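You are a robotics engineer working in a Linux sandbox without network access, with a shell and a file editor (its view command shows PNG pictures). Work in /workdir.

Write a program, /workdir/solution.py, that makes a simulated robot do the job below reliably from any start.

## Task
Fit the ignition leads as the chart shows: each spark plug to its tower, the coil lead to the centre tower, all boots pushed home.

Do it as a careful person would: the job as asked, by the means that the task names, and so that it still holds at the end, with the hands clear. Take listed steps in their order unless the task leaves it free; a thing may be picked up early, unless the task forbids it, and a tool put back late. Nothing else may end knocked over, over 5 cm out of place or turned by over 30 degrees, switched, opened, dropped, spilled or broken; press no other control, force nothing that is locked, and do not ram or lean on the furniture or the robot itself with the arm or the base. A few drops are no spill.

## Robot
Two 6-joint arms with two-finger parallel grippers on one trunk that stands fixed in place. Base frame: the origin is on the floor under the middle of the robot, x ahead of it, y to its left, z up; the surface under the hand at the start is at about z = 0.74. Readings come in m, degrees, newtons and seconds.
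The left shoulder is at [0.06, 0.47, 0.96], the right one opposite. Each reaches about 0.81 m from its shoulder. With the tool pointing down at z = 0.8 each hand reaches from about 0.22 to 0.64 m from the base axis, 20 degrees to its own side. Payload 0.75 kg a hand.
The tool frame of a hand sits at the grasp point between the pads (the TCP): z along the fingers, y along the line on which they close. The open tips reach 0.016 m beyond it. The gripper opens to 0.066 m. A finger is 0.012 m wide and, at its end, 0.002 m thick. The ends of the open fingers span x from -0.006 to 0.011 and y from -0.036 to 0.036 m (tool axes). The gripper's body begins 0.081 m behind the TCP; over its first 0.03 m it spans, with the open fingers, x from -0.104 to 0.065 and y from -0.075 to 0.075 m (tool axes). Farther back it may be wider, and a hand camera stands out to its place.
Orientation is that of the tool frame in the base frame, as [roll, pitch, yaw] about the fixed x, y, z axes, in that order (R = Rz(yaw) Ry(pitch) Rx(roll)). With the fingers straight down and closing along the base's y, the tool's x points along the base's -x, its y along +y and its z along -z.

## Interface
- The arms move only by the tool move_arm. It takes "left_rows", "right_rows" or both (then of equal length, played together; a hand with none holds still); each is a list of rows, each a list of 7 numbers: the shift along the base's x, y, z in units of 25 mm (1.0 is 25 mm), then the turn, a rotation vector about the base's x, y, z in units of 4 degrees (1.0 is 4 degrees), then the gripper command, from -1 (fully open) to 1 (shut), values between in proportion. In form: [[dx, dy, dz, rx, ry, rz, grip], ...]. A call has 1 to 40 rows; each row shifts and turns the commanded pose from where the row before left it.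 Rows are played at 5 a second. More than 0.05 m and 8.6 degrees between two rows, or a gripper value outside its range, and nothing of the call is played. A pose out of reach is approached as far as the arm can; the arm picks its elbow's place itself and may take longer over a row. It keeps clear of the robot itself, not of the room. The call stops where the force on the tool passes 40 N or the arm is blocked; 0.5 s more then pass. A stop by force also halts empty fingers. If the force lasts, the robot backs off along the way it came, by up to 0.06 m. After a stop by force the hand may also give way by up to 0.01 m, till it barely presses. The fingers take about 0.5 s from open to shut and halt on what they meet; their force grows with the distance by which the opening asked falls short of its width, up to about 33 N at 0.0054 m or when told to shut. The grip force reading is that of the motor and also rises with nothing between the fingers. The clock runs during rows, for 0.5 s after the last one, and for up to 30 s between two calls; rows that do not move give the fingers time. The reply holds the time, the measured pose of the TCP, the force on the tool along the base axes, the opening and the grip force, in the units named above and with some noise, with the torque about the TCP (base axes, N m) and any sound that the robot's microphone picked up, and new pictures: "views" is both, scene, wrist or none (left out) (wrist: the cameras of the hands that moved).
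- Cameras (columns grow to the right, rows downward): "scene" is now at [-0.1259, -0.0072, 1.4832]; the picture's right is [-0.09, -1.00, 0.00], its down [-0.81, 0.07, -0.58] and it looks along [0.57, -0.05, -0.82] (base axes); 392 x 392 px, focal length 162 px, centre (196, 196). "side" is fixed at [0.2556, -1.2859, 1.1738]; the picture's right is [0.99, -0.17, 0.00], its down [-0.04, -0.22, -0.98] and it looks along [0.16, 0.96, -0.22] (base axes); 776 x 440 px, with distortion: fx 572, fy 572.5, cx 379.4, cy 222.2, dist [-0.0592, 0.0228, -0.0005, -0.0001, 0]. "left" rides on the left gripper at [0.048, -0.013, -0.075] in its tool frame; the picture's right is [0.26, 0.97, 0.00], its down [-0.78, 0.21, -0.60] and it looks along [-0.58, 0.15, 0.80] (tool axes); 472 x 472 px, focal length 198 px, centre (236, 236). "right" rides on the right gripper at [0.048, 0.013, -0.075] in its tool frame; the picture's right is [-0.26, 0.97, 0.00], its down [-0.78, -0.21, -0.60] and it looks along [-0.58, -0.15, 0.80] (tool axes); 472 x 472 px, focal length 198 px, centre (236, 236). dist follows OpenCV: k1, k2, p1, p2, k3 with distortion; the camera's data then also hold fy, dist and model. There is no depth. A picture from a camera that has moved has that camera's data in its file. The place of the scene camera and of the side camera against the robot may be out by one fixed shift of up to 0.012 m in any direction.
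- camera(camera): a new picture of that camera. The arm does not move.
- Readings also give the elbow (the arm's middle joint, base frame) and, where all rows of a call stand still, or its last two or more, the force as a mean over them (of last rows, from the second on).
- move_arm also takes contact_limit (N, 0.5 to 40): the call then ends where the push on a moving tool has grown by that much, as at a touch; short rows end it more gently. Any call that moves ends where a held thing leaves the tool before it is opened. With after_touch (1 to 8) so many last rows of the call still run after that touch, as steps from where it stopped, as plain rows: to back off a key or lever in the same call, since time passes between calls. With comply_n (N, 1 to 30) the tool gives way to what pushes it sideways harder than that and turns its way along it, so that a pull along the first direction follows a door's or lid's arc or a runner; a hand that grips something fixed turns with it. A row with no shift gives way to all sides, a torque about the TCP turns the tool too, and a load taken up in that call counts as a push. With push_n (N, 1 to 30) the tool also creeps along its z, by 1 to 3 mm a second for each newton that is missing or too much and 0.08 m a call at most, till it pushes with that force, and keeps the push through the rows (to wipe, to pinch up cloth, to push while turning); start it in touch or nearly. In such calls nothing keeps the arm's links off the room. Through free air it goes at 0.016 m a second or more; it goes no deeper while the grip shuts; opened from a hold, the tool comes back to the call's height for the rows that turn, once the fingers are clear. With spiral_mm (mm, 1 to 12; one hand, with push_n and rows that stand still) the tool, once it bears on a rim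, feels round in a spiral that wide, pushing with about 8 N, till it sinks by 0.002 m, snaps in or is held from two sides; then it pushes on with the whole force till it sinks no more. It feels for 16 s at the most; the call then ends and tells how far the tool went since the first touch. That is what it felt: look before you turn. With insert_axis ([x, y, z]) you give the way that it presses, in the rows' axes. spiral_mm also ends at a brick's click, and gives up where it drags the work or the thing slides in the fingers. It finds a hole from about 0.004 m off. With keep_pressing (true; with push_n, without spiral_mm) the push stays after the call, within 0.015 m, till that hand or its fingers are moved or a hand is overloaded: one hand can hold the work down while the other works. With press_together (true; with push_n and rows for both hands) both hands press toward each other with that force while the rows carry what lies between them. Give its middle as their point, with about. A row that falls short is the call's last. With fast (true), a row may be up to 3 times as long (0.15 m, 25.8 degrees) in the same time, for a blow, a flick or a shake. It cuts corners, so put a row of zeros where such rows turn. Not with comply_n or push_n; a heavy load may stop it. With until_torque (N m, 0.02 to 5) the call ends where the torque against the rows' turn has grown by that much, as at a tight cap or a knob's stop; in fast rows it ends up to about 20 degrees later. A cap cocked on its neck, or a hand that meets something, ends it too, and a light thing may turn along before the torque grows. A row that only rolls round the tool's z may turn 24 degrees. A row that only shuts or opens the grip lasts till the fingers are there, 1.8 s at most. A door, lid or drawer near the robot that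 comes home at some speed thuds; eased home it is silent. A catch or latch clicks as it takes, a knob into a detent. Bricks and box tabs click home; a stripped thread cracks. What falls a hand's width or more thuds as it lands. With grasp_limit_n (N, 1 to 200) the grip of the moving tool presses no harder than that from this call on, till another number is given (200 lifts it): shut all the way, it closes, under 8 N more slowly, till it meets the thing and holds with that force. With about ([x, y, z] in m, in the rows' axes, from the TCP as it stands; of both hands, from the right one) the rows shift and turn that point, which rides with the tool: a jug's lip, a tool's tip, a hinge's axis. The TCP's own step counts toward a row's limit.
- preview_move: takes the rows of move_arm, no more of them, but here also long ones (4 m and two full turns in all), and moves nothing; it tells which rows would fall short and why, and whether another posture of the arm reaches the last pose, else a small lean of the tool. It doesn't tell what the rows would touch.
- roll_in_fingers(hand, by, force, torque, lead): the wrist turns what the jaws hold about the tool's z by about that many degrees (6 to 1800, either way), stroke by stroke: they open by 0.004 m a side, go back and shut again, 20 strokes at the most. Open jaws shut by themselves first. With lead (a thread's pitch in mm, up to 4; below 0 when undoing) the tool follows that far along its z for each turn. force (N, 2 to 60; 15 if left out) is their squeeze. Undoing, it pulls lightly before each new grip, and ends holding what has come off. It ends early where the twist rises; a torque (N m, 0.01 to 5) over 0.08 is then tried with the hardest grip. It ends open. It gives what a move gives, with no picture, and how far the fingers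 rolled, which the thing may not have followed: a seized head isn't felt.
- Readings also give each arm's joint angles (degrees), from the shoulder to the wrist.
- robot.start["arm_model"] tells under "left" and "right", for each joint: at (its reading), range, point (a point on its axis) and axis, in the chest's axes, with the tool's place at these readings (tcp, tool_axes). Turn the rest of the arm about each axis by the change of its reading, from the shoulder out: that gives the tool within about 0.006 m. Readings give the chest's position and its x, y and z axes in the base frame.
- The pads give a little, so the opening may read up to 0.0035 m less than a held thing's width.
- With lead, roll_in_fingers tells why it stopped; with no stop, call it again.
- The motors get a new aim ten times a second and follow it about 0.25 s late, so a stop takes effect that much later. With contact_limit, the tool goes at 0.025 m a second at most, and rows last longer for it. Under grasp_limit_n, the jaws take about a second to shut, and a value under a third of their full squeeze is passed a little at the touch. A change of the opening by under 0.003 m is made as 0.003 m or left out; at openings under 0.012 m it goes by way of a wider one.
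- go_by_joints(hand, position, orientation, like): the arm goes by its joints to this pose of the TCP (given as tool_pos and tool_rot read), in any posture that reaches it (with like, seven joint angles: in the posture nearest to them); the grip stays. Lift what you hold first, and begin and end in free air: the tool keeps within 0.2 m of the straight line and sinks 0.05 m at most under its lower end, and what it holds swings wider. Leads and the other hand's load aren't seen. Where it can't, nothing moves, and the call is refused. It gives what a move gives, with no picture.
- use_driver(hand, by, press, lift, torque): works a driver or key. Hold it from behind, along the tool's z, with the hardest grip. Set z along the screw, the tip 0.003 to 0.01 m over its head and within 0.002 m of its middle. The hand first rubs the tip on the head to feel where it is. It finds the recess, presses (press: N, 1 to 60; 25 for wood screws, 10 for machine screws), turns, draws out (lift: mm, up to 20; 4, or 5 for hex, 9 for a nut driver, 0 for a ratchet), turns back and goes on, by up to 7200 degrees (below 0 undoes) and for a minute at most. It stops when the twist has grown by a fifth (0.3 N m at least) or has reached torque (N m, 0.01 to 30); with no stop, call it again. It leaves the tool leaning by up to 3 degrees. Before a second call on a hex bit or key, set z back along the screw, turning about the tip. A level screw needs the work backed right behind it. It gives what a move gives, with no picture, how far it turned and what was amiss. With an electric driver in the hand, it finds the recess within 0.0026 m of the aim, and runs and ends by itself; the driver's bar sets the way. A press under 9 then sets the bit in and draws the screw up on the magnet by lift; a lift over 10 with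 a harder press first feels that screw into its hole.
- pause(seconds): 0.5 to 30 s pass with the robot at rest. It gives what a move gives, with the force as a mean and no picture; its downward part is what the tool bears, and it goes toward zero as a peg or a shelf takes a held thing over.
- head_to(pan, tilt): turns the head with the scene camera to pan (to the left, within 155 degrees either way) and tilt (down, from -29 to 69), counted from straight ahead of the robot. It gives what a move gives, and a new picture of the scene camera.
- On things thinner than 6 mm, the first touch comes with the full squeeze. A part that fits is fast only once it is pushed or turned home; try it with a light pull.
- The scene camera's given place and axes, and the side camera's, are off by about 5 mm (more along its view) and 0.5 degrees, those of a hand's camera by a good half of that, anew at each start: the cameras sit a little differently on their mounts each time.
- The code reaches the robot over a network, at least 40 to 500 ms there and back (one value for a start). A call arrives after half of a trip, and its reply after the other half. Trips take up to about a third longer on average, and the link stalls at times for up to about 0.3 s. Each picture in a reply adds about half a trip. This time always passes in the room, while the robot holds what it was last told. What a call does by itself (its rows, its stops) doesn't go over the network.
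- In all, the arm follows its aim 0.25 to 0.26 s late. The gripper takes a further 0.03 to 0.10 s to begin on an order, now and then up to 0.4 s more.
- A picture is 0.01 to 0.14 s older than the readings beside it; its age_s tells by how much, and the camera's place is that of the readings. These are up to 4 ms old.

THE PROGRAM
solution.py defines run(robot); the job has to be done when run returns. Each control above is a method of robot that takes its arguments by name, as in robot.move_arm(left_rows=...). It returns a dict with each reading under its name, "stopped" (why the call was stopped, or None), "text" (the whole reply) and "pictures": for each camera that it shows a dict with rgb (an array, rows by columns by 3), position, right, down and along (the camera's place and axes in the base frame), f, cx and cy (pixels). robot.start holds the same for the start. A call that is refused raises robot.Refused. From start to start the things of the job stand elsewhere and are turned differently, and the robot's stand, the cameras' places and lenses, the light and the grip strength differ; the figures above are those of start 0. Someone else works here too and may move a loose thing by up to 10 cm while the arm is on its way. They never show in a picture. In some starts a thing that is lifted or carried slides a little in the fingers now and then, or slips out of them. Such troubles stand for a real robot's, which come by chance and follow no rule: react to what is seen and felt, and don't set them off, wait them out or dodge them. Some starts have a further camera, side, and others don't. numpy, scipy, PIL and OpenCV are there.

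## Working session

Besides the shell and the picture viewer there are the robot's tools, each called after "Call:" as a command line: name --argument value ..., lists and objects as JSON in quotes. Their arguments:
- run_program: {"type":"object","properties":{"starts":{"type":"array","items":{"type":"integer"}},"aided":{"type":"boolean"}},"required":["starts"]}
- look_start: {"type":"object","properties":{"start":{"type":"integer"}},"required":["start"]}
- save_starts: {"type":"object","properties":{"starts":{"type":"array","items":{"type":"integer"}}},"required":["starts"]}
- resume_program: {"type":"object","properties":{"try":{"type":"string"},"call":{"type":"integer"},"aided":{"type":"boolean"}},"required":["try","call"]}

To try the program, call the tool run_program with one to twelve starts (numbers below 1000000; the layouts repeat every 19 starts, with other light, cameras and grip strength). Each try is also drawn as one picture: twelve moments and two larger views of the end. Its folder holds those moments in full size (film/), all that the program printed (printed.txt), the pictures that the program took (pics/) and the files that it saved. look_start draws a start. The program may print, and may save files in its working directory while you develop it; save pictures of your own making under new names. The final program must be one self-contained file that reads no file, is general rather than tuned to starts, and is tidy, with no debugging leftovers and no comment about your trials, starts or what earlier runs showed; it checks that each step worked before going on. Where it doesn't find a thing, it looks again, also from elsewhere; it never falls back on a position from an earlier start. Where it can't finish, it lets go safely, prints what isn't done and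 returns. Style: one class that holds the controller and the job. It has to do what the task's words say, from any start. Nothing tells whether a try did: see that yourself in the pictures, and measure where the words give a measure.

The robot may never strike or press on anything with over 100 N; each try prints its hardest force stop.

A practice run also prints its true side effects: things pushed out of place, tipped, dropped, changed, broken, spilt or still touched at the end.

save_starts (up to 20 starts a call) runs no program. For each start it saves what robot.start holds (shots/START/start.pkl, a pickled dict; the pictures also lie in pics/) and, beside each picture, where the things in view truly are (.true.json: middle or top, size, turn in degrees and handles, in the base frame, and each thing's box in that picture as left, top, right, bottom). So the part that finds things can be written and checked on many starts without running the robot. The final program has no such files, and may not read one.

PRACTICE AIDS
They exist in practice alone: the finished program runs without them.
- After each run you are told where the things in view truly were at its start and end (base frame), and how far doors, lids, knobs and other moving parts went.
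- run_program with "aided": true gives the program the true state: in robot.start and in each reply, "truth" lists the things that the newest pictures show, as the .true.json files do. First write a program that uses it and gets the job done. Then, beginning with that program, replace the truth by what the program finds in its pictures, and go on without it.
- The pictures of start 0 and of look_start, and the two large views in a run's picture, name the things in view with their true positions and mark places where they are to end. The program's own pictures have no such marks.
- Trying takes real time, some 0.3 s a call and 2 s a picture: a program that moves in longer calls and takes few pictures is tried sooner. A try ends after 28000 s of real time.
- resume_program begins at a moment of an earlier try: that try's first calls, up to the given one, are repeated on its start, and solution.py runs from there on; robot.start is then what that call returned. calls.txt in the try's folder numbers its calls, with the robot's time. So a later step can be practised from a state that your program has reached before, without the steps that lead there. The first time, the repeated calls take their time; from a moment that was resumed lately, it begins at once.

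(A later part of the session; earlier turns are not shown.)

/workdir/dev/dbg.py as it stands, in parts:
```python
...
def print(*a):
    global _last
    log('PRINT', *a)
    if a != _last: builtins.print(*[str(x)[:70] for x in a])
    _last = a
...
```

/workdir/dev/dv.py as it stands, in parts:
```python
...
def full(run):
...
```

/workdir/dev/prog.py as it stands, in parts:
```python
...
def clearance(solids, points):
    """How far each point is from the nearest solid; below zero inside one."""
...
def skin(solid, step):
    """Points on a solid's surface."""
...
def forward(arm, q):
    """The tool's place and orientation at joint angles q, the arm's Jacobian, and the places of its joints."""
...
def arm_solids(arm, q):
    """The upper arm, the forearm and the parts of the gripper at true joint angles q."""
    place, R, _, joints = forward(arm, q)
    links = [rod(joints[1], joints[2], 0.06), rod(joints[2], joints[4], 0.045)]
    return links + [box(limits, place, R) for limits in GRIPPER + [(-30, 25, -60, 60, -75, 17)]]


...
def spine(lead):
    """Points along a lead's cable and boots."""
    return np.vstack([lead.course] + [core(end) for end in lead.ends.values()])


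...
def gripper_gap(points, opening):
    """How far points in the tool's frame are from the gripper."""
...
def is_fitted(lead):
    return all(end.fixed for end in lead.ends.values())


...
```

```bash
cd /workdir; cat src/d_parts.py src/f_chart.py; cat dev/dbg.py dev/x4.py; cat dev/ed.py dev/lg.sh
```

```text
def part_at(kind, tip, axis, fixed=False, width=1.0):
    """A round part: its tip or mouth, the axis that points out of it, and the width to which it is squeezed."""
    return Record(kind=kind, tip=np.asarray(tip, float), axis=unit(axis), fixed=fixed, width=width, guessed=False)


def likeness(kind, colour):
    """How much colours look like a kind of thing, from zero to one."""
    red, green, blue = np.moveaxis(colour, -1, 0)
    strength, hue = (red - blue) / (red + blue + 0.1), (green - blue) / np.maximum(red - blue, 0.05)
    if kind == "red":
        return ramp(strength, 0.15, 0.3) * ramp(hue, 0.22, 0.12)
    if kind == "cable":
        return ramp(strength, 0.14, 0.27) * ramp(hue, 0.2, 0.3)
    if kind == "black":
        return ramp(np.abs(strength), 0.2, 0.12) * ramp(green, 0.65, 0.5)
    return ramp(np.abs(strength), 0.25, 0.15) * ramp(green, 0.6, 0.9)


def surface(part, count=32):
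    """Rings of points round a part, from its tip."""
    depths, radii = SHAPES[part.kind].T[..., None]
    around = np.arange(count) * 2 * np.pi / count
    across = np.minimum(radii, part.width / 2) * np.cos(around)
    rings = np.stack(np.broadcast_arrays(-depths, across, radii * np.sin(around)), -1)
    return rings.reshape(-1, 3) @ frame_along(part.axis).T


def outline(view, part):
    """Points on a part's outline in a view, from its tip, and the outward directions in the picture."""
    points = surface(part)
    pixels = project(view, part.tip + points)
    if np.abs(pixels).max() > 2000:
        return np.zeros((0, 3)), np.zeros((0, 2))
    hull = cv2.convexHull(pixels.astype(np.float32), returnPoints=False)[:, 0]
    hull = np.r_[hull, hull[0]]
    steps = np.diff(pixels[hull], axis=0)
    run = np.r_[0, np.cumsum(norm(steps, axis=1))]
    stations = np.arange(0.5, run[-1], max(2.0, run[-1] / 100))
    edge = np.stack([np.interp(stations, run, column) for column in points[hull].T], -1)
    outward = unit(steps[np.searchsorted(run, stations) - 1] @ [[0, -1], [1, 0]])
    if part.kind == "plug":
        depth = -edge @ part.axis
        sides = (depth > 0.007) & (depth < 0.027)
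        edge, outward = edge[sides], outward[sides]
        toward = unit(view.place - part.tip)
        if toward @ part.axis > 0:
            shoulder = -0.006 * part.axis + 0.0032 * unit(toward - (toward @ part.axis) * part.axis)
            forward_way = unit(np.diff(project(view, part.tip + shoulder + np.outer([0, 0.001], part.axis)), axis=0))
            edge, outward = np.vstack([edge, [shoulder] * 3]), np.vstack([outward, *[forward_way] * 3])
    return edge, outward


def find_edges(view, part, reach):
    """For the free points of a part's outline: the points, outward directions, nearest edges and their strengths."""
    points, outward = outline(view, part)
    pixels = project(view, part.tip + points)
    free = sample(view.free, pixels) > 0.99
    points, outward, pixels = points[free], outward[free], pixels[free]
    reach = np.clip(reach * view.f / norm(part.tip - view.place), 1.5, 14)
    offsets = np.arange(-int(2 * reach) - 4, int(2 * reach) + 5) / 2
    across = pixels[:, None] + offsets[:, None] * outward[:, None]
    colours, visible = sample(view.colour, across), sample(view.free, across)
    like = likeness(part.kind, colours)
    contrast = norm(colours[:, 5:-3] - colours[:, 3:-5], axis=-1) * visible[:, :-8] * visible[:, 8:]
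    alike_beyond = 0.8 * like[:, 8:]
    if part.kind == "plug":
        contrast *= colours[:, 5:-3, 2] < colours[:, 3:-5, 2]
        alike_beyond = 0.3 * like[:, 8:]
    if part.kind == "black":  # a bench in shadow is dark too, but less so
        alike_beyond *= ramp(colours[:, 8:, 1] / (colours[:, :-8, 1] + 0.02), 1.45, 1.1)
    fitting = like[:, :-8] * (1 - alike_beyond)
    offsets = offsets[4:-4]
    best = (np.minimum(contrast, 0.3 + 0.2 * contrast) * fitting * (1 - 0.5 * (offsets / reach) ** 2)).argmax(1)
    rows = np.arange(len(points))
    near = np.exp(-0.5 * ((offsets - offsets[best, None]) / 0.8) ** 2) * contrast ** 2 + 1e-9
    found = (near * offsets).sum(1) / near.sum(1)
    return points, outward, pixels + found[:, None] * outward, ramp((contrast * fitting)[rows, best], 0.02, 0.1)


def fit_parts(views, parts, reaches, spread=(0.01, 20), belief=None):
    """Shifts and turns parts as one body onto their outlines in the views, searching by the given reaches.

    The spread (in m and degrees) and the belief, a function of the parts that should be zero, hold them where
    the pictures don't. Gives the parts, each with the share of its outline that was found and its number of points.
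    """
    first, pivot = parts, np.mean([part.tip - 0.02 * part.axis for part in parts], 0)
    scale, total = np.repeat([spread[0], np.radians(spread[1])], 3), np.zeros(6)

    def moved(change):
        R = spin(change[3:])
        return [part_at(part.kind, pivot + change[:3] + R @ (part.tip - pivot), R @ part.axis, width=part.width)
                for part in first]

    for reach in reaches:
        edges = [(view, k, *find_edges(view, part, reach)) for view in views for k, part in enumerate(parts)]
        back = spin(total[3:])

        def gaps(change):
            now, R = moved(change), spin(change[3:]) @ back.T
            return [((project(view, now[k].tip + points @ R.T) - found) * outward).sum(1)
                    for view, k, points, outward, found, _ in edges]

        weights = np.concatenate([edge[5] for edge in edges])
        leeway = np.concatenate([np.full(len(edge[5]), 0.4 + 0.15 * reach * edge[0].f / norm(pivot - edge[0].place))
                                 for edge in edges])

        def misses(change):
            gap = np.concatenate(gaps(change)) / leeway
            return np.r_[np.sign(gap) * np.sqrt(weights * np.log1p(gap ** 2)), change / scale,
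                         belief(*moved(change)) if belief else []]

        total = least_squares(misses, total, x_scale=scale, max_nfev=6).x
        parts = moved(total)
    for k, part in enumerate(parts):
        hits = np.concatenate([edge[5] * (np.abs(gap) < 1.2) for edge, gap in zip(edges, gaps(total)) if edge[1] == k])
        part.seen, part.found = len(hits), hits.sum() / max(len(hits), 1)
    return parts


def radius(part):
    return SHAPES[part.kind][0, 1]


def length(part):
    return SHAPES[part.kind][-1, 0]


def rear(boot):
    """Where the cable leaves a boot."""
    return boot.tip - length(boot) * boot.axis


def middle(boot):
    return boot.tip - SHAPES[boot.kind][1, 0] / 2 * boot.axis


def core(boot):
    return boot.tip - np.outer(np.linspace(0.003, SHAPES[boot.kind][1, 0], 6), boot.axis)


def boot_solid(boot):
    return rod(boot.tip, rear(boot) + 0.005 * boot.axis, radius(boot))


def evidence(views, rig, kind):
    """Weighed images of how much each pixel looks like a kind of thing, where nothing known looks like it too."""
    for view in views:
        if kind not in view.evidence:
            like = likeness(kind, view.colour)
            if kind == "cable":
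                like = 0.4 * like + 0.6 * cv2.GaussianBlur(like, (0, 0), 1.5)
            else:
                like = cv2.morphologyEx(like, cv2.MORPH_CLOSE, disc(9))
            alike = rig.dark + [rig.stand] if kind == "black" else rig.cap
            view.evidence[kind] = weighed(like, view.free * clear_of(view, alike))
    return [view.evidence[kind] for view in views]


def even_directions(count):
    heights = (np.arange(count) + 0.5) / count * 2 - 1
    around = np.arange(count) * np.pi * (3 - np.sqrt(5))
    return np.column_stack([np.sqrt(1 - heights ** 2) * np.cos(around), np.sqrt(1 - heights ** 2) * np.sin(around),
                            heights])


def find_boots(views, rig, kind, low, high):
    """The boots of a kind within a box, the surest first; one boot may be found more than once."""
    step, grid = 0.005, box_points(low, high, 0.005)
    body, cable = (agreement(views, evidence(views, rig, name), grid, doubt=0.3) for name in (kind, "cable"))
    seeds = (ndimage.uniform_filter(body, 2) > 0.6) & (ndimage.maximum_filter(cable, 21) > 0.5)
    seeds = grid[seeds][np.argsort(-body[seeds])[:20000]]
    seeds = seeds[clearance([rig.bench, rig.stand] + rig.dark + rig.cap, seeds) > 0.005]
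    axes, straight, whole = even_directions(200), *SHAPES[kind][1:, 0]

    def along(volume, *depths):
        total = np.zeros((len(seeds), len(axes)), np.float32)
        for depth, (k, axis) in product(depths, enumerate(axes)):
            cells = (seeds + (straight / 2 - depth) * axis - low) / step
            total[:, k] += ndimage.map_coordinates(volume, cells.T, order=0, mode="nearest")
        return total / len(depths)

    cable = ndimage.maximum_filter(cable, 2)
    score = (along(body, 0.004, straight / 2, straight, whole - 0.005) - 0.15 * np.abs(axes[:, 2])
             + 0.7 * along(cable, whole + 0.006, whole + 0.016) - 0.5 * along(body, -0.008, whole + 0.01))
    boots = []
    while len(seeds) and score.max() > 0.8 and len(boots) < 24:
        seed, axis = np.unravel_index(score.argmax(), score.shape)
        boots.append(refit(views, rig, part_at(kind, seeds[seed] + straight / 2 * axes[axis], axes[axis])))
        score[np.ix_(norm(seeds - seeds[seed], axis=1) < 0.012, axes @ axes[axis] > 0.7)] = 0
        if boots[-1].sureness > 0.7:
            score[clearance([boot_solid(boots[-1])], seeds) < 0.003] = 0
    return sorted((boot for boot in boots if boot.sureness > 0.5), key=lambda boot: -boot.sureness)


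def refit(views, rig, guess):
    """A boot fitted from a guess, with how surely its outline, its colour and the cable behind it bear it out.

    One that stands steeply on the bench is doubted.
    """
    boot = fit_parts(views, [guess], (0.008, 0.005, 0.003, 0.002))[0]
    behind = rear(boot) - np.outer([0.005, 0.01], boot.axis)
    body = agreement(views, evidence(views, rig, boot.kind), core(boot), doubt=0.2)
    cable = agreement(views, evidence(views, rig, "cable"), behind, doubt=0.2) * (clearance([rig.bench], behind) > -0.001)
    standing = ramp(abs(boot.axis[2]), 0.35, 0.6) * (-0.01 < boot.tip[2] - rig.head[2] < 0.03)
    boot.sureness = float(min(boot.found, body.mean(), cable.mean() + 0.3, 1 - 0.4 * standing))
    return boot


def distinct(boots):
    """The boots without those that overlap an earlier one."""
    kept = []
    for boot in boots:
        if clearance(map(boot_solid, kept), core(boot)).min() > 0.003:
            kept.append(boot)
    return kept


def is_there(views, boot):
    """Tells whether the pictures still show a boot's colour at its place, where no cable hides it."""
    images = [weighed(likeness(boot.kind, view.colour), view.free * (1 - cv2.dilate(cable, disc(3))))
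              for view in views for cable in [likeness("cable", view.colour)]]
    return agreement(views, images, boot.tip - 0.015 * boot.axis, doubt=0.1, guess=1) > 0.4


def refit_held(views, tool, held, slides=(0,), swings=(0,)):
    """A boot between the pads, in the tool's frame, fitted to pictures; it may have slid along or swung in them."""
    place, R = tool
    views = [Record(**{**vars(view), "place": (view.place - place) @ R, "axes": R.T @ view.axes,
                       "free": clear_of_fingers(view)}) for view in views]
    grip = held.tip + ((PAD - held.tip) @ held.axis) * held.axis

    def belief(boot):
        return [boot.tip[1] / 0.0003, boot.axis[1] / 0.01, np.cross(grip - boot.tip, boot.axis)[1] / 0.001]

    boots = []
    for slide, swing in product(slides, swings):
        axis = turn(Y, swing) @ held.axis
        guess = part_at(held.kind, grip + ((held.tip - grip) @ held.axis + slide) * axis, axis, width=held.width)
        boots.append(fit_parts(views, [guess], (0.005, 0.003, 0.002), (0.002, 4), belief)[0])
    return max(boots, key=lambda boot: boot.found - 3 * norm(boot.tip - held.tip))


def facing_chart(view):
    """The view as seen upright and square to the chart, which leans back behind the rig, with its paper white."""
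    lens = np.array([(view.f, 0, view.centre[0]), (0, view.f, view.centre[1]), (0, 0, 1)])
    warp = lens @ view.axes.T @ turn(Y, CHART_LEAN) @ [(0, 0, 400), (-1, 0, 500), (0, -1, 300)]
    colour = cv2.warpPerspective(view.colour * view.free[..., None], warp, (1000, 600),
                                 flags=cv2.INTER_LINEAR | cv2.WARP_INVERSE_MAP)
    return colour / (cv2.dilate(cv2.blur(colour, (9, 9)), np.ones((121, 121))) + 0.01)


def holed_patches(colour, tint, count):
    """For each tinted patch with so many large holes: its brightness, and the holes as masks from left to right."""
    for level in (0.1, 0.17, 0.25, 0.35):
        mask = (tint > level).astype(np.uint8)
        for contour in cv2.findContours(mask, cv2.RETR_EXTERNAL, cv2.CHAIN_APPROX_SIMPLE)[0]:
            x, y, width, height = cv2.boundingRect(contour)
            if min(width, height) > 20:
                hull = cv2.fillConvexPoly(np.zeros((height, width), np.uint8), cv2.convexHull(contour) - [x, y], 1)
                gaps = cv2.erode(hull, disc(5), borderValue=0) & ~mask[y:y + height, x:x + width]
                _, labels, stats, middles = cv2.connectedComponentsWithStats(gaps)
                holes = [labels == k for k in np.argsort(middles[:, 0]) if k and stats[k, 4] > 0.02 * hull.sum()]
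                if len(holes) == count:
                    yield colour[y:y + height, x:x + width, 1], holes


def glyph(ink, field):
    """The largest figure that stands out within a field, as a vector that can be compared with others."""
    if not field.any() or not np.ptp(ink[field]):
        return np.zeros(256)
    labels = ndimage.label(field & (ink > (ink[field].min() + ink[field].max()) / 2))[0]
    figure = labels == np.bincount(labels[labels > 0]).argmax()
    rows, columns = np.nonzero(figure)
    size, centre = np.ptp(rows) + 3, (columns.mean(), (rows.min() + rows.max()) / 2)
    cut = cv2.getRectSubPix(figure.astype(np.float32), (size, size), centre)
    cut = cv2.GaussianBlur(cv2.resize(cut, (16, 16), interpolation=cv2.INTER_AREA), (0, 0), 0.6).ravel()
    return unit(cut - cut.mean())


def read_chart(views):
    """For the plugs from left to right, the way (left, up) from the cap's middle to the tower of the same number.

    The numbers in the chart's blue head are matched with those in its red cap. Gives None where there is doubt.
    """
    on_plugs, on_towers, ways = [], [], np.array([(1, -1), (-1, -1), (1, 1), (-1, 1)])
    for colour in map(facing_chart, views):
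        warmth = redness(colour[..., ::2])
        for bright, holes in holed_patches(colour, -warmth, 4):
            on_plugs.append([glyph(bright, hole) for hole in holes])
        for bright, holes in holed_patches(colour, warmth, 5):
            middles = np.array([ndimage.center_of_mass(hole)[::-1] for hole in holes])
            discs = [ndimage.binary_fill_holes(holes[k]) for k in (-middles @ ways.T).argmax(0)]
            on_towers.append([glyph(-bright, ndimage.binary_erosion(field, iterations=3)) for field in discs])
    best, least = None, 0.88
    for plugs, towers in product(on_plugs, on_towers):
        alike = np.inner(plugs, towers)
        if len(set(alike.argmax(1))) == 4 and alike.max(1).min() > least:
            best, least = ways[alike.argmax(1)], alike.max(1).min()
    return best


import pickle, time, traceback, builtins
np.set_printoptions(precision=4, suppress=True, linewidth=170)
_out = None
def log(*a):
    global _out
    if _out is None: _out = open('log.txt', 'w')
    builtins.print(*a, file=_out, flush=True)
def mm(v): return '[' + ' '.join(f'{x*1000:.1f}' for x in np.ravel(v)) + ']'
def cm(v): return '[' + ' '.join(f'{x*1000:.0f}' for x in np.ravel(v)) + ']'
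_last = None
def print(*a):
    global _last
    log('PRINT', *a)
    if a != _last: builtins.print(*[str(x)[:70] for x in a])
    _last = a
def bdesc(b): return f"{b.kind[0]}{cm(middle(b) if b.kind != 'cable' else b.tip)}h{heading_of(b.axis):.0f}e{np.degrees(np.arcsin(b.axis[2])):.0f}" + ('F' if b.fixed else 'GUESS' if b.guessed else f"s{getattr(b, 'sureness', 0):.2f}")
class Dbg(LeadFitter):
    def __init__(s, robot):
        s.shots = []; s.data = dict(stocks=[], moves=[], films=[]); s.tag = ''; s.verbose = False
        super().__init__(robot)
    def L(s, *a): log(f"{s.reading['t']:6.1f}", *a)
    def note(s, r):
        super().note(r)
        t = r.get('text', '')
        extra = [l for l in t.split('\n') if not any(l.startswith(k) for k in ('stops so far', 't:', 'left_', 'right_', 'left joints', 'right joints', 'chest', 'head pan', 'truth', 'picture', 'Picture'))]
        if any(extra) or r.get('stopped'): s.L('   [reply]', r.get('stopped'), [e[:160] for e in extra if e])
        return r
    def look(s, *hands):
        V = super().look(*hands)
        for v in V:
            v.n = len(s.shots); v.t = s.reading.get('t'); v.truth = s.reading.get('truth'); v.tag = s.tag; v.held = s.arms[v.hand].held
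            with open('shots.bin', 'ab') as f: f.write(np.ascontiguousarray(v.rgb).tobytes())
            s.shots.append({k: getattr(v, k) for k in 'hand postures q opening f centre read_place read_axes place axes tool n t truth tag held'.split()})
        return V
    def follow(s, paths, *a, **k):
        super().follow(paths, *a, **k)
        for h in paths:
            arm = s.arms[h]; g = forward(arm, paths[h][-1] + arm.errors[:6])[:2]; p, R = s.pose(h)
            s.data['moves'].append((s.reading['t'], h, s.tag, arm.q.copy(), arm.command, s.reading[h + '_force'], s.reading[h + '_moment'], s.opening(h), arm.way.copy()))
            if s.verbose: s.L('     ', s.tag, h[0], 'at', cm(p), 'err', mm(p - g[0]), np.degrees(spin_between(g[1], R)).round(1), 'F', np.round(s.reading[h + '_force']), 'op', s.opening(h))
    def film(s, tag):
        s.data['films'].append((s.reading['t'], tag, s.robot.camera(camera='scene')['pictures']['scene']['rgb']))
    def staged(name, verbose=False):
        def f(s, *a, **k):
            old = s.tag, s.verbose; s.tag, s.verbose = name, verbose
            try: return getattr(LeadFitter, name)(s, *a, **k)
            finally: s.tag, s.verbose = old
        return f
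    for _n in ('survey', 'travel'): locals()[_n] = staged(_n)
    for _n in ('lift_plug_lead', 'lift_coil_lead', 'release', 'put_down'): locals()[_n] = staged(_n, True)
    def take_stock(s, *a, **k):
        t = time.process_time(); Dbg.staged('take_stock')(s, *a, **k)
        s.L('STOCK', len(s.data['stocks']), f'cpu {time.process_time()-t:.0f}s views', len(s.shots) - 12, '-', len(s.shots) - 1)
        for l in s.leads:
            if not is_fitted(l): log('        ', f'{l.doubt:3.0f}', *map(bdesc, l.ends.values()))
        s.data['stocks'].append((list(range(len(s.shots) - 12, len(s.shots))), [dict(course=l.course, doubt=l.doubt, ends={k: vars(e) for k, e in l.ends.items()}) for l in s.leads]))
    def pick(s, grasps):
        for h, g in grasps.items():
            R = g.poses[0][1]; s.L('PICK', h, bdesc(g.part), f'cost {g.cost:.1f} slant {angle(R[:,2], g.part.axis):.0f} head {heading_of(np.cross(R[:,1],Z)):.0f} roll {np.degrees(np.arcsin(R[2,1])):.0f} front {g.poses[-1][0][0]:.3f}')
        try: Dbg.staged('pick', True)(s, grasps)
        finally:
            for h in grasps:
                H = s.arms[h].held
                if H: s.L('   held', h, mm(H.tip - GRASP_DEPTH[H.kind] * H.axis), f'slant {angle(H.axis, Z):.0f}', s.opening(h))
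            s.tag = 'picked'; s.look(*grasps)
    def lay_handy(s, *a): return Dbg.staged('lay_handy', True)(s, *a)
    def plan_spot(s, lead, kind, socket):
        t = time.process_time(); p = super().plan_spot(lead, kind, socket); s.L('   spot', cm(middle(p.boot)), f'{p.cost:.1f}+{p.grasp_cost:.1f} {time.process_time()-t:.0f}s'); return p
    def fit(s, job, *a):
        s.L('FIT', job.name); Dbg.staged('fit', True)(s, job, *a)
    def can_travel(s, hand, poses):
        ok = super().can_travel(hand, poses)
        if not ok: s.L('      cannot travel', hand, cm(poses[-1][0]))
        return ok
    def plan_drag(s, lead, kind, goal):
        t = time.process_time(); g = super().plan_drag(lead, kind, goal); s.L('   DRAG?', g and f'{g.grasp.cost:.1f} {g.cost:.1f} {bdesc(g.grasp.part)}', f'{time.process_time()-t:.0f}s'); return g
    def push_home(s, job, lead, kind):
        s.L('PUSH', kind); s.film('push')
        try: Dbg.staged('push_home', True)(s, job, lead, kind)
        finally: s.tag = 'pushed'; s.look(HAND_FOR[kind])
    def lean(s, hand, pose, force=np.zeros(3)):
        try: super().lean(hand, pose, force)
        finally:
            so = s.socket; fr = frame_along(-so.axis); b = s.held_part(hand)
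            f = f'{norm(force):.0f}'
            if norm(force) > 5 and not (s.forces and s.forces[-1].endswith(':' + f)) and not (s.snapped and s.forces and s.forces[-1] == '!'): s.forces.append(f'{(b.tip - so.tip) @ fr[:, 0] * 1000:.0f}:{f}')
            if s.snapped and '!' not in s.forces: s.forces.append('!')
            s.L('      lean', f'{norm(force):.0f}N', 'mouth', mm((b.tip - so.tip) @ fr), 'F', (np.array(s.reading[hand + '_force']) @ fr).round(0), 'op', s.opening(hand))
    def press(s, hand, socket, aim, roll):
        s.socket = socket; H = s.arms[hand].held; d0 = s.depth(hand, socket); s.forces = []
        r = super().press(hand, socket, aim, roll)
        s.L('   PRESS', hand, f'from {d0*1000:.0f} to {s.depth(hand, socket)*1000:.1f} on', r, 'snapped', s.snapped, ' '.join(s.forces)); return r
    def sight(s, hand, widely=False):
        H = s.arms[hand].held; tag = s.tag; s.tag = 'sight' + 'W' * widely
        super().sight(hand, widely); s.tag = tag; N = s.arms[hand].held
        T = [b for b in s.reading.get('truth') or [] if 'boot' in b['name']]; b = s.held_part(hand); c = b.tip - SHAPES[b.kind][-1, 0] / 2 * b.axis
        if T:
            B = min(T, key=lambda t: norm(t['centre'] - c)); tr = f"true {cm((B['centre'] - c) @ frame_along(b.axis))} tilt {B['tilt'] - angle(b.axis, -Z):.0f}"
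        s.L('   SIGHT' if widely else '      sight', hand[0], mm((N.tip - GRASP_DEPTH[N.kind] * N.axis)[::2]), f'slant {angle(N.axis, Z):.0f} moved', mm(((N.tip - H.tip) @ frame_along(H.axis))[::2]), f"f{getattr(N, 'found', 0):.2f}" + 'OLD' * (N is H), tr if T else '')
    def tug(s):
        a = norm(s.span())
        try: super().tug()
        finally: s.L('   TUG', f'{a*1000:.0f} -> {norm(s.span())*1000:.0f}', *(np.round(s.reading[h + '_force']) for h in HANDS))
    def plan_grasp(s, lead, kind, socket):
        g = super().plan_grasp(lead, kind, socket); s.L('   plan', bdesc(lead.ends[kind]), g and f'{g.cost:.1f}'); return g
    def dump(s):
        pickle.dump(dict(views=s.shots, arms={h: vars(a) for h, a in s.arms.items()}, table=s.table, data=s.data,
                         rig=getattr(s, 'rig', None), jobs=getattr(s, 'jobs', None), start={k: v for k, v in s.robot.start.items() if k != 'pictures'}), open('dump.pkl', 'wb'))
def run(robot):
    s = Dbg(robot)
    try: experiment(s)
    except Exception: log(traceback.format_exc()); builtins.print(traceback.format_exc()[-400:])
    finally:
        import resource; log('maxrss', resource.getrusage(resource.RUSAGE_SELF).ru_maxrss >> 10); s.dump()
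def restore(robot, run):
    D = pickle.load(open(f'/workdir/runs/{run}/dump.pkl', 'rb')); t = robot.start['t'] + 0.05
    s = Dbg.__new__(Dbg); s.shots = []; s.data = dict(stocks=[], moves=[], films=[]); s.tag = ''; s.verbose = False
    now = robot.start; robot_start = D['start']
    class R0: start = robot_start
    LeadFitter.__init__(s, R0); s.robot = robot; s.reading = now; s.table = D['table']; s.rig = D['rig']; s.jobs = D['jobs']; s.forces = []
    s.rig.post = np.r_[s.jobs[3].sockets['red'].tip[:2], s.table]
    for h, arm in s.arms.items():
        for k in ('errors', 'white', 'limits'): setattr(arm, k, D['arms'][h][k])
        arm.q = s.read_joints(h, arm)
        m = [m for m in D['data']['moves'] if m[1] == h and m[0] <= t][-1]; arm.command, arm.way = m[4], m[8]
        v = [v for v in D['views'] if v['hand'] == h and v['t'] <= t][-1]
        arm.held = v['held'] if s.opening(h) < 0.021 else None
        arm.grip = 1.0 if arm.held else 1 - 2 * s.opening(h) / FULL_OPENING
    s.D = D
    return s
def true_boot(s, hand, socket):
    v = s.look(hand)[0]; fr = frame_along(-socket.axis)
    B = min((b for b in v.truth if 'boot' in b['name']), key=lambda b: norm(b['centre'] - socket.tip))
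    out = f"true {mm((B['centre'] - socket.tip) @ fr)} yaw {B['yaw']} tilt {B['tilt']}"
    H = s.arms[hand].held
    if H:
        N = refit_held([v], v.tool, H); out += f" slip {mm([(N.tip - H.tip) @ H.axis])} slant {angle(N.axis, Z):.1f} f{N.found:.2f}"
    s.L('          ', out)
def experiment(s):
    s.run()
def sub(f,a,b,n=1):
    t=open(f).read(); assert t.count(a)>=1,(f,a); open(f,'w').write(t.replace(a,b) if n==0 else t.replace(a,b,n))
def cut(f,a,b,new):
    t=open(f).read(); i=t.index(a); j=t.index(b,i) if b else len(t); open(f,'w').write(t[:i]+new+t[j:])
#!/bin/bash
# compact log: lg.sh RUN [from] [to]
grep -v '^ *[0-9.]*       ' /workdir/runs/*$1/log.txt | grep -v 'heard: snap' | awk -v a=${2:-0} -v b=${3:-99999} '{if ($1+0>0 && $1 ~ /^[0-9]+\.[0-9]$/) t=$1+0; if (t>=a && t<=b) print}' | tr -s ' ' | cut -c1-${W:-135}
```

```bash
cd /workdir; grep -c "bars the way" runs/019*/log.txt runs/020*/log.txt; W=150 dev/lg.sh 020_start56 | head -90
```

```text
runs/019_start40/log.txt:0
runs/019_start41/log.txt:0
runs/019_start44/log.txt:0
runs/019_start47/log.txt:0
runs/019_start48/log.txt:0
runs/019_start49/log.txt:0
runs/019_start51/log.txt:0
runs/019_start52/log.txt:0
runs/019_start53/log.txt:0
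runs/019_start54/log.txt:0
runs/020_start38/log.txt:0
runs/020_start39/log.txt:0
runs/020_start42/log.txt:0
runs/020_start43/log.txt:1
runs/020_start45/log.txt:0
runs/020_start46/log.txt:0
runs/020_start50/log.txt:0
runs/020_start56/log.txt:2
runs/020_start66/log.txt:0
runs/020_start68/log.txt:0
 75.8 STOCK 0 cpu 11s views 30 - 41
 75.8 plan b[440 257 748]h96e0s0.95 None
 75.8 plan r[493 -285 749]h-84e-0s0.94 None
 75.8 spot [373 316 749] 1.7+0.3 2s
 75.8 DRAG? 1.8 1.8 b[440 257 748]h96e0s0.95 4s
 75.8 PICK left b[440 257 748]h96e0s0.95 cost 1.8 slant 120 head 96 roll 0 front 0.437
 110.8 held left [1.3 0.0 9.1] slant 120 0.0168
 145.8 STOCK 1 cpu 11s views 44 - 55
 145.8 plan b[374 317 748]h92e0s0.85 0.3
 145.8 plan r[490 -213 747]h-61e-12s0.96 None
 145.8 spot [383 -222 750] 1.1+1.0 2s
 145.8 DRAG? 2.1 2.1 r[490 -213 747]h-61e-12s0.96 5s
 145.8 PICK right r[490 -213 747]h-61e-12s0.96 cost 2.1 slant 40 head -42 roll 4 front 0.455
 181.9 [reply] stopped in row 3 (right hand): the force on the tool passed its limit at 42 N (the readings are from after the stop); the commanded pos
PRINT Setback: something bars the way of the right hand
 207.5 STOCK 2 cpu 10s views 58 - 69
 207.5 plan b[374 317 748]h92e-1s0.91 0.3
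 207.5 plan r[488 -214 749]h-75e-1s0.96 5.9
 207.5 spot [383 -222 750] 2.9+1.0 2s
 207.5 DRAG? 2.2 2.2 r[488 -214 749]h-75e-1s0.96 4s
 207.5 PICK right r[488 -214 749]h-75e-1s0.96 cost 2.2 slant 64 head -35 roll 1 front 0.461
 240.0 held right [8.6 0.0 5.0] slant 55 0.0129
 274.4 STOCK 3 cpu 11s views 72 - 83
 274.4 plan b[375 309 748]h98e-2s0.95 0.2
 274.4 plan r[386 -235 748]h-94e-2s0.95 0.5
 274.4 FIT the lead of plug 1
 274.4 PICK left b[375 309 748]h98e-2s0.95 cost 0.2 slant 60 head 98 roll 0 front 0.380
 274.4 PICK right r[386 -235 748]h-94e-2s0.95 cost 0.5 slant 50 head -94 roll 0 front 0.389
 310.6 held left [3.9 0.0 10.1] slant 60 0.0168
 310.6 held right [3.3 0.0 7.7] slant 50 0.0129
 317.4 TUG 460 -> 490 [ 5. -6. -4.] [ 6. 8. -4.]
 326.5 PUSH black
 327.7 SIGHT l [3.3 10.4] slant 70 moved [0.2 -5.4] f0.76 
 356.5 PRESS left from -5 to 32.7 on True snapped True 25:6 25:9 26:12 27:15 29:18 33:24 !
 366.3 PUSH red
 367.5 SIGHT r [3.2 11.2] slant 59 moved [2.1 -1.3] f0.58 
 390.5 PRESS right from -6 to 17.9 on True snapped True 15:6 !
 417.3 STOCK 4 cpu 11s views 104 - 115
 417.3 plan b[401 375 748]h95e0s0.95 0.3
 417.3 plan r[442 -169 747]h-70e-13s0.96 2.1
 417.3 FIT the lead of plug 2
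 417.3 PICK left b[401 375 748]h95e0s0.95 cost 0.3 slant 60 head 95 roll 0 front 0.288
 417.3 PICK right r[442 -169 747]h-70e-13s0.96 cost 2.1 slant 50 head -70 roll 0 front 0.288
 452.8 [reply] stopped in row 2 (right hand): the force on the tool changed by as much as was asked; the commanded pose now lies on the row's line, as
PRINT Setback: something bars the way of the right hand
 479.8 STOCK 5 cpu 10s views 120 - 131
 479.8 plan b[401 376 749]h94e-1s0.96 0.3
 479.8 plan r[440 -169 749]h-87e1s0.95 2.3
 479.8 FIT the lead of plug 2
 479.8 PICK left b[401 376 749]h94e-1s0.96 cost 0.3 slant 70 head 94 roll 0 front 0.286
 479.8 PICK right r[440 -169 749]h-87e1s0.95 cost 2.3 slant 75 head -87 roll 0 front 0.286
 518.2 held left [2.8 0.0 11.9] slant 70 0.0168
 518.2 held right [2.4 0.0 9.7] slant 75 0.0126
 525.1 TUG 479 -> 491 [ 6. -5. -3.] [ 5. 10. -3.]
 534.9 PUSH black
 536.0 SIGHT l [3.6 11.4] slant 67 moved [-1.0 1.7] f0.68 
 563.2 PRESS left from -6 to 32.6 on True snapped True 25:6 25:9 27:12 !
 573.2 PUSH red
 574.4 SIGHT r [0.1 10.6] slant 72 moved [2.5 1.5] f0.71 
 600.2 PRESS right from -7 to 18.6 on True snapped True 12:6 14:9 17:12 !
 627.4 STOCK 6 cpu 12s views 153 - 164
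 627.4 plan b[356 243 748]h91e0s0.93 1.8
 627.4 plan r[359 -303 748]h-87e-4s0.96 0.8
 627.4 FIT the lead of plug 3
 627.4 PICK left b[356 243 748]h91e0s0.93 cost 1.8 slant 55 head 91 roll 0 front 0.262
 627.4 PICK right r[359 -303 748]h-87e-4s0.96 cost 0.8 slant 70 head -87 roll 0 front 0.262
 666.7 held left [4.2 0.0 13.8] slant 55 0.0168
 666.7 held right [2.2 -0.0 9.3] slant 70 0.0126
 673.6 TUG 473 -> 490 [ 3. -9. -4.] [2. 3. 1.]
 682.4 PUSH black
 683.5 SIGHT l [3.7 14.0] slant 54 moved [0.6 0.6] f0.55 
 716.4 PRESS left from -6 to 32.2 on True snapped True 20:6 24:9 24:12 26:15 28:18 !
 726.4 PUSH red
 727.6 SIGHT r [0.6 10.3] slant 69 moved [1.9 1.0] f0.74 
 757.5 PRESS right from -6 to 17.5 on True snapped True 13:6 14:9 17:12 !
 783.8 STOCK 7 cpu 11s views 188 - 199
 783.8 plan r[314 -386 749]h-177e-0s0.97 0.7
 783.8 FIT the coil lead
 783.8 PICK right r[314 -386 749]h-177e-0s0.97 cost 0.7 slant 65 head -177 roll 0 front 0.345
 815.1 held right [3.9 0.0 8.4] slant 65 0.0129
 831.2 PUSH red
 832.4 SIGHT r [3.2 9.2] slant 64 moved [0.9 1.0] f0.74 
 862.1 PRESS right from -5 to 17.1 on True snapped True 11:6 12:9 13:12 13:15 17:18 !
 889.0 STOCK 8 cpu 10s views 215 - 226
 889.0 plan b[320 329 748]h90e0s0.93 1.4
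 889.0 plan r[319 -217 748]h-89e-2s0.95 1.5
 889.0 FIT the lead of plug 4
 889.0 PICK left b[320 329 748]h90e0s0.93 cost 1.4 slant 65 head 90 roll 0 front 0.245
 889.0 PICK right r[319 -217 748]h-89e-2s0.95 cost 1.5 slant 55 head -89 roll 0 front 0.245
 925.1 held left [3.8 0.0 9.7] slant 65 0.0168
```

```bash
cd /workdir; cat dev/replan.py; cat dev/dv.py | head -70
```

```text
"""replan.py RUN STOCK...: redo perception + planning offline for recorded stocks"""
import sys; sys.path.insert(0,'/workdir/dev')
from dv import *
def cm(v): return '[' + ' '.join(f'{x*1000:.0f}' for x in np.ravel(v)) + ']'
def bdesc(b): return f"{b.kind[0]}{cm(middle(b) if b.kind != 'cable' else b.tip)}h{heading_of(b.axis):.0f}e{np.degrees(np.arcsin(b.axis[2])):.0f}" + ('F' if b.fixed else 'GUESS' if b.guessed else f"s{getattr(b, 'sureness', 0):.2f}")
class Done(Exception): pass
class Off(LeadFitter):
    def withdraw(s,*a): pass
    def set_fingers(s,**k): pass
    def look_from(s,st): return s.W
    def can_travel(s,*a): return True
    def pick(s,grasps):
        for h,g in grasps.items():
            R=g.poses[0][1]; print('  PICK',bdesc(g.part),f'cost {g.cost:.1f} slant {angle(R[:,2], g.part.axis):.0f} head {heading_of(np.cross(R[:,1],Z)):.0f} op {g.opening*1000:.0f}')
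        raise Done
    def plan_spot(s, lead, kind, socket):
        t = time.process_time(); p = super().plan_spot(lead, kind, socket); print('   spot', cm(middle(p.boot)), f'{p.cost:.1f}+{p.grasp_cost:.1f} {time.process_time()-t:.0f}s'); return p
    def plan_drag(s, lead, kind, goal):
        t = time.process_time(); g = super().plan_drag(lead, kind, goal); print('   DRAG?', g and f'{g.grasp.cost:.1f} {g.cost:.1f} {bdesc(g.grasp.part)}', f'{time.process_time()-t:.0f}s'); return g
    def plan_grasp(s, lead, kind, socket):
        g = super().plan_grasp(lead, kind, socket); print('   plan', bdesc(lead.ends[kind]), g and f'{g.cost:.1f}'); return g
def replan(run,ks,see=True,plan=True):
    s,V=full(run); s.__class__=Off; s.last_laid=np.zeros(3); s.care=1.0
    for a in s.arms.values(): a.failed=[]
    for k in ks:
        ns,L=s.stocks[k]; s.W=[V[n] for n in ns]; print(run,k)
        fixed=[e for l in L for e in l.ends.values() if e.fixed and e.kind!='coil']
        for l in L:
            if l.ends['black'].kind=='coil': l.ends['black']=s.rig.coil
        for j in s.jobs: j.boots={kind:e for kind,so in j.sockets.items() for e in fixed if e.kind==kind and norm(e.tip+HOME_DEPTH[kind]*so.axis-so.tip)<.018}
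        s.leads=L
        if see:
            s.take_stock()
            for l in s.leads:
                if not is_fitted(l): print(f'     {l.doubt:3.0f}',*map(bdesc,l.ends.values()))
        job=next((j for j in s.jobs if not is_done(j)),None)
        if plan and job:
            try: s.advance(job)
            except Done: pass
            except Setback as e: print('  ',e)
    return s,V
if __name__=='__main__':
    for a in sys.argv[1:]:
        run,ks,*o=a.split(':'); replan(run,[int(k) for k in ks.split(',')],'n' not in o,'s' not in o)
import sys, glob, pickle, time
sys.path.insert(0,'/workdir/dev')
from prog import *
import prog
from tb import sheet
np.set_printoptions(precision=4, suppress=True, linewidth=170)
def load(run=None):
    d=sorted(glob.glob(f'/workdir/runs/*{run or ""}*/dump.pkl'))[-1] if not (run and run.startswith('/')) else run
    D=pickle.load(open(d,'rb'))
    s=LeadFitter.__new__(LeadFitter); s.arms={h:Record(**a) for h,a in D['arms'].items()}; s.table=D['table']; s.data=D['data']; s.dir=d[:-9]
    V=[Record(**v,features=None) for v in D['views']]
    for v in V:
        if not hasattr(v,'postures'): v.postures={w.hand:w.q for w in V if w.t==v.t}; v.postures.setdefault(OTHER[v.hand],s.arms[OTHER[v.hand]].q)
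    for h,a in s.arms.items(): a.white=getattr(a,'white',np.float32(128)); a.side=SIDE[h]
    for v in V: s.place_view(v)
    if np.ndim(a.white)==0: s.balance_colours(V[:16])
    return s,V
def plane(v,o,ex,ey,w,h,res):
    G=np.array(o)+np.arange(w)[None,:,None]*res*np.array(ex)+np.arange(h)[:,None,None]*res*np.array(ey)
    return sample(v.rgb,project(v,G))
def grid(im,step):
    im=im.copy()
    for k in range(0,im.shape[1],step): im[::4,k]=(0,255,0) if k%(5*step) else (255,255,0)
    for k in range(0,im.shape[0],step): im[k,::4]=(0,255,0) if k%(5*step) else (255,255,0)
    return im
def bright(im,g=.6): return (255*(im/255.)**g).astype(np.uint8)
import json
def true_boots(T):
    """(kind, centre, axis toward the mouth) from a truth list"""
    out=[]
    for t in T:
        if 'boot' in t['name']: out.append(t)
    return out
def shot_truth(st):
    seen={}
    for f in glob.glob(f'/workdir/shots/{st%19}/pics/*.true.json'):
        for t in json.load(open(f))['things']: seen[(t['name'],tuple(t['centre']))]=t
    return list(seen.values())
def draw_part(im,v,p,col=(0,255,0),sc=1,org=(0,0)):
    pts,_=outline(v,p)
    for u in (project(v,p.tip+pts)+.5-org)*sc-.5:
        if np.abs(u).max()<5000: cv2.circle(im,tuple(np.int32(u*16)),12,col,-1,cv2.LINE_AA,4)
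def zoom(v,parts,half=40,sc=4,g=.7,at=None):
    c=project(v,parts[0].tip-.02*parts[0].axis) if at is None else np.array(at); o=np.int32(np.clip(c,half,472-half))-half
    im=cv2.resize(bright(v.rgb[o[1]:o[1]+2*half,o[0]:o[0]+2*half],g),None,fx=sc,fy=sc,interpolation=cv2.INTER_CUBIC)
    for p,col in zip(parts,[(0,255,0),(0,255,255),(255,0,255),(255,255,0)]*9): draw_part(im,v,p,col,sc,o)
    return im

def rigged(run):
    s,V=load(run); f=f'{s.dir}/rig.pkl'
    import os
    if not os.path.exists(f):
        pts=s.calibrate(V[:24]); c=find_cap(V[:24]); r=find_plug_row(V[:24],c)
        P=fit_parts(V[:24],[part_at('plug',p,r.axis) for p in r.tips],(.004,.003,.002,.001))
        pickle.dump((pts,c,P,s.table,{h:a.errors for h,a in s.arms.items()}),open(f,'wb'))
    s.pts,s.cap,s.plugs,s.table,E=pickle.load(open(f,'rb'))
    for h in E: s.arms[h].errors=E[h]
    for v in V: s.place_view(v)
    s.rig=model_rig(s.plugs,s.cap,s.table,s.pts)
    return s,V
def mosaic(s,V,res=.0016,w=640,h=260,o=(.62,.5)):
    G=np.array([*o,s.table+.004])+np.arange(w)[None,:,None]*res*-Y+np.arange(h)[:,None,None]*res*-X
    acc=np.zeros((h,w,3));wt=np.zeros((h,w))+1e-6
    for v in V:
        p=project(v,G); f=sample(v.free,p)/norm(G-v.place,axis=-1)**6
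        acc+=sample(v.rgb,p)*f[...,None]; wt+=f
    return bright((acc/wt[...,None]).astype(np.uint8),.8), (lambda P:(np.array(o)-np.asarray(P)[...,:2])[...,::-1]/res)
COLS=[(0,255,0),(0,255,255),(255,0,255),(255,255,0),(0,80,255),(255,255,255),(0,0,0)]*3
def draw_leads(im,px,L):
    for l,c in zip(L,COLS):
```

```bash
cd /workdir; for r in 020_start56 020_start43; do grep -n -B14 "bars the way" runs/$r/log.txt | grep -v " l at" | tr -s ' ' | cut -c1-150; echo; done; sed -n 70,120p dev/dv.py
```

```text
26- 0 b[374 317 748]h92e0s0.85 r[490 -213 747]h-61e-12s0.96
27- 1 c[527 -366 780]h-0e0F r[314 -386 749]h-176e-0s0.96
28- 145.8 plan b[374 317 748]h92e0s0.85 0.3
29- 145.8 plan r[490 -213 747]h-61e-12s0.96 None
30- 145.8 spot [383 -222 750] 1.1+1.0 2s
31- 145.8 DRAG? 2.1 2.1 r[490 -213 747]h-61e-12s0.96 5s
32- 145.8 PICK right r[490 -213 747]h-61e-12s0.96 cost 2.1 slant 40 head -42 roll 4 front 0.455
33- 175.0 pick r at [461 -176 779] err [-0.8 -1.5 -1.6] [-0.5 -0. 0.3] F [-4. -6. 2.] op 0.04
34- 176.0 pick r at [467 -177 776] err [1.2 2.4 0.6] [ 0.5 -0.3 0.1] F [-3. -3. 2.] op 0.04
35- 176.9 pick r at [468 -182 773] err [-1.7 3.5 1.7] [ 0. -0.4 0.4] F [-3. 5. 6.] op 0.04
36- 177.8 pick r at [468 -181 773] err [-1.9 3.6 1.5] [ 0.2 -0.3 0.3] F [-12. -6. 8.] op 0.04
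37- 178.7 pick r at [468 -181 772] err [-2.4 3.9 1.2] [ 0.4 -0.1 0.1] F [-14. -4. 8.] op 0.04
38- 180.1 pick r at [470 -181 771] err [-5.2 10.1 6.2] [ 0.5 -1.1 0.5] F [-17. 5. 16.] op 0.04
39- 181.9 [reply] stopped in row 3 (right hand): the force on the tool passed its limit at 42 N (the readings are from after the stop); the commanded 
40:PRINT Setback: something bars the way of the right hand
--
180- 417.3 PICK left b[401 375 748]h95e0s0.95 cost 0.3 slant 60 head 95 roll 0 front 0.288
181- 417.3 PICK right r[442 -169 747]h-70e-13s0.96 cost 2.1 slant 50 head -70 roll 0 front 0.288
188- 447.6 pick r at [435 -133 791] err [-1.7 -0.1 -0.4] [-0.4 -0.4 -0.5] F [-12. -12. 2.] op 0.034
189- 448.5 pick r at [435 -134 783] err [-2.0 3.1 -1.3] [-0.1 0.2 0.6] F [ 5. 11. -0.] op 0.034
190- 449.4 pick r at [436 -138 781] err [-1.7 4.2 3.1] [ 0.4 -0.1 1. ] F [ 2. 12. 0.] op 0.034
191- 450.4 pick r at [436 -139 781] err [-1.9 3.3 2.7] [ 0.4 -0.1 0.7] F [-12. -3. 5.] op 0.034
192- 451.3 pick r at [435 -139 781] err [-2.2 3.4 3.0] [ 0. -0.2 -0. ] F [-16. -1. 8.] op 0.034
193- 452.8 [reply] stopped in row 2 (right hand): the force on the tool changed by as much as was asked; the commanded pose now lies on the row's line
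194:PRINT Setback: something bars the way of the right hand

146- 311.7 PICK left b[379 330 751]h92e2s0.95 cost 0.3 slant 70 head 92 roll 0 front 0.292
147- 311.7 PICK right r[469 -205 752]h-69e-2s0.96 cost 2.1 slant 51 head -57 roll 0 front 0.292
154- 341.7 pick r at [453 -167 788] err [0.7 -1.4 -1.0] [-0.2 0.1 -0. ] F [-7. -8. 1.] op 0.0368
155- 342.6 pick r at [453 -170 782] err [-1.7 0.9 -1.9] [-0.1 0.2 0.3] F [0. 2. 2.] op 0.0368
156- 343.6 pick r at [456 -175 778] err [-0.8 0.4 -0.4] [-0.1 -0.1 0.1] F [1. 3. 1.] op 0.0368
157- 344.7 pick r at [459 -177 774] err [-1.1 5.1 3.5] [ 0.4 -1. 0.2] F [-5. 5. 9.] op 0.0368
158- 346.0 pick r at [460 -177 773] err [-2.6 10.0 8.2] [ 0.7 -1.4 0.4] F [-9. 8. 16.] op 0.0368
159- 347.4 pick r at [460 -177 773] err [-3.0 13.0 10.5] [ 1.3 -1.3 0.8] F [-15. 10. 22.] op 0.0368
160:PRINT Setback: something bars the way of the right hand

    for l,c in zip(L,COLS):
        cv2.polylines(im,[np.int32(px(l.course)*16)],False,c,1,cv2.LINE_AA,4)
        for e in (l.black,l.red):
            if e is not None: cv2.line(im,*[tuple(np.int32(px(q)*16)) for q in (e.tip,rear(e))],c,3,cv2.LINE_AA,4)
def full(run):
    import __main__
    d=sorted(glob.glob(f'/workdir/runs/*{run}/dump.pkl'))[-1]; D=pickle.load(open(d,'rb'))
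    s=LeadFitter.__new__(LeadFitter); s.arms={h:Record(**a) for h,a in D['arms'].items()}; s.table=D['table']; s.data=D['data']; s.dir=d[:-9]; s.rig=D['rig']; s.jobs=D['jobs']
    class Lazy(list):
        def __getitem__(L,k):
            if isinstance(k,slice): return [L[i] for i in range(*k.indices(len(L)))]
            v=list.__getitem__(L,k)
            if not hasattr(v,'free'): s.place_view(v)
            return v
    if 'rgb' not in D['views'][0]:
        mm=np.memmap(s.dir+'/shots.bin',np.uint8,'r').reshape(-1,472,472,3)
        for k,v in enumerate(D['views']): v['rgb']=np.asarray(mm[k])
    V=Lazy(Record(**v,features=None) for v in D['views'])
    s.stocks=[(ns,[Record(course=l['course'],doubt=l['doubt'],ends={k:Record(**e) for k,e in l['ends'].items()}) for l in L]) for ns,L in s.data['stocks']]
    return s,V
def draw_leads(im,px,L):
    for l,c in zip(L,COLS):
        cv2.polylines(im,[np.int32(px(l.course)*16)],False,c,1,cv2.LINE_AA,4)
        for e in l.ends.values(): cv2.line(im,*[tuple(np.int32(px(q)*16)) for q in (e.tip,rear(e))],c,2,cv2.LINE_AA,4)
def stock_sheet(run,which=None,name='mos',cols=3):
    s,V=full(run); ims=[];lab=[]
    for k,(ns,L) in enumerate(s.stocks):
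        if which is None or k in which:
            im,px=mosaic(s,[V[n] for n in ns],.0022,430,170,(.57,.47)); draw_leads(im,px,L); ims.append(im); lab.append(k)
    if name: sheet(ims,cols,name,labels=lab)
    return ims,lab
```

```bash
cd /workdir; cat > dev/t.py <<'E'
import sys; sys.path.insert(0,'/workdir/dev')
from dv import *
for run,t,k in (('020_start56',178.7,1),('020_start56',451.3,4),('020_start43',346.0,None)):
    s,V=full(run); arm=s.arms['right']
    M=[m for m in s.data['moves'] if m[1]=='right' and t-5<m[0]<t+2]
    for m in M: print('  ',round(m[0],1),np.round(m[5]),np.round(m[6],2))
    m=min(M,key=lambda m:abs(m[0]-t)); p,R,J,joints=forward(arm,m[3]+arm.errors[:6])
    k=max(i for i,(ns,L) in enumerate(s.stocks) if V[ns[0]].t<t)
    groups={'cap':np.vstack([skin(x,.003) for x in s.rig.cap]),'plugs':np.vstack([skin(x,.003) for x in s.rig.plugs]),'dark':np.vstack([skin(x,.004) for x in s.rig.dark])}
    for i,l in enumerate(s.stocks[k][1]): groups[f'lead{i}'+'F'*is_fitted(l)]=spine(l)
    print(run,t,p,np.degrees(m[3]).round())
    for n,P in groups.items():
        loc=(P-p)@R; g=gripper_gap(loc,m[7]); i=g.argmin()
        if g[i]<.04: print('    ',n,f'{g[i]*1000:.1f}',(loc[i]*1000).round(),(P[i]*1000).round())
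    for n,P in groups.items():
        for j,so in enumerate(arm_solids(arm,m[3]+arm.errors[:6])[:2]):
            g=clearance([so],P).min()
            if g<.04: print('     link',j,n,g)
E
python3 dev/t.py
```

```text
   175.0 [-4. -6.  2.] [0.05 0.   0.02]
   176.0 [-3. -3.  2.] [-0.05  0.04 -0.09]
   176.9 [-3.  5.  6.] [ 0.21 -0.36  0.36]
   177.8 [-12.  -6.   8.] [ 0.57 -0.7   0.69]
   178.7 [-14.  -4.   8.] [ 0.52 -0.91  0.99]
   180.1 [-17.   5.  16.] [ 1.18 -1.54  1.5 ]
020_start56 178.7 [ 0.4676 -0.1811  0.7724] [ 53.  56.  72. -50.  78. 131.]
     cap 34.9 [-36.  30.  25.] [ 516. -197.  786.]
     plugs 5.4 [ 22.  79. -81.] [483. -72. 805.]
     dark 5.6 [-12.  79. -71.] [500. -94. 826.]
     lead0 16.1 [ 77.  31. -63.] [435. -85. 749.]
     lead2 36.7 [ 97. -44. -79.] [ 360. -110.  742.]
     lead3 13.4 [18. 10.  8.] [ 473. -172.  753.]
   447.6 [-12. -12.   2.] [ 0.32 -0.39  0.  ]
   448.5 [ 5. 11. -0.] [-0.12 -0.31  0.12]
   449.4 [ 2. 12.  0.] [-0.16 -0.5   0.41]
   450.4 [-12.  -3.   5.] [ 0.   -0.67  0.5 ]
   451.3 [-16.  -1.   8.] [ 0.09 -1.27  0.84]
020_start56 451.3 [ 0.4352 -0.1389  0.7811] [ 50.  63.  46. -22.  97. 139.]
     plugs -3.1 [ 47.  22. -75.] [450. -55. 814.]
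     dark 0.6 [-14.  76. -78.] [507. -98. 852.]
     lead0F 2.4 [-67. -23. -91.] [ 412. -142.  894.]
     lead1 17.5 [19. -3. 19.] [ 432. -135.  754.]
     link 1 lead0F 0.025205181345854075
   341.7 [-7. -8.  1.] [ 0.11 -0.09  0.12]
   342.6 [0. 2. 2.] [-0.11  0.04 -0.05]
   343.6 [1. 3. 1.] [-0.17  0.   -0.06]
   344.7 [-5.  5.  9.] [ 0.45 -0.8   0.49]
   346.0 [-9.  8. 16.] [ 1.   -1.46  0.93]
   347.4 [-15.  10.  22.] [ 1.19 -2.28  1.45]
020_start43 346.0 [ 0.4596 -0.1772  0.7732] [ 51.  57.  65. -40.  83. 135.]
     cap 32.9 [-53.  40. -28.] [ 503. -177.  830.]
     plugs 15.4 [  41.   44. -106.] [455. -65. 821.]
     dark 0.5 [  1.  75. -76.] [505. -97. 828.]
     lead0F -16.4 [  12.  -16. -173.] [389. -67. 889.]
     lead1 16.9 [12. -2. 16.] [ 459. -180.  753.]
     link 1 lead0F -0.007317643323580619
```

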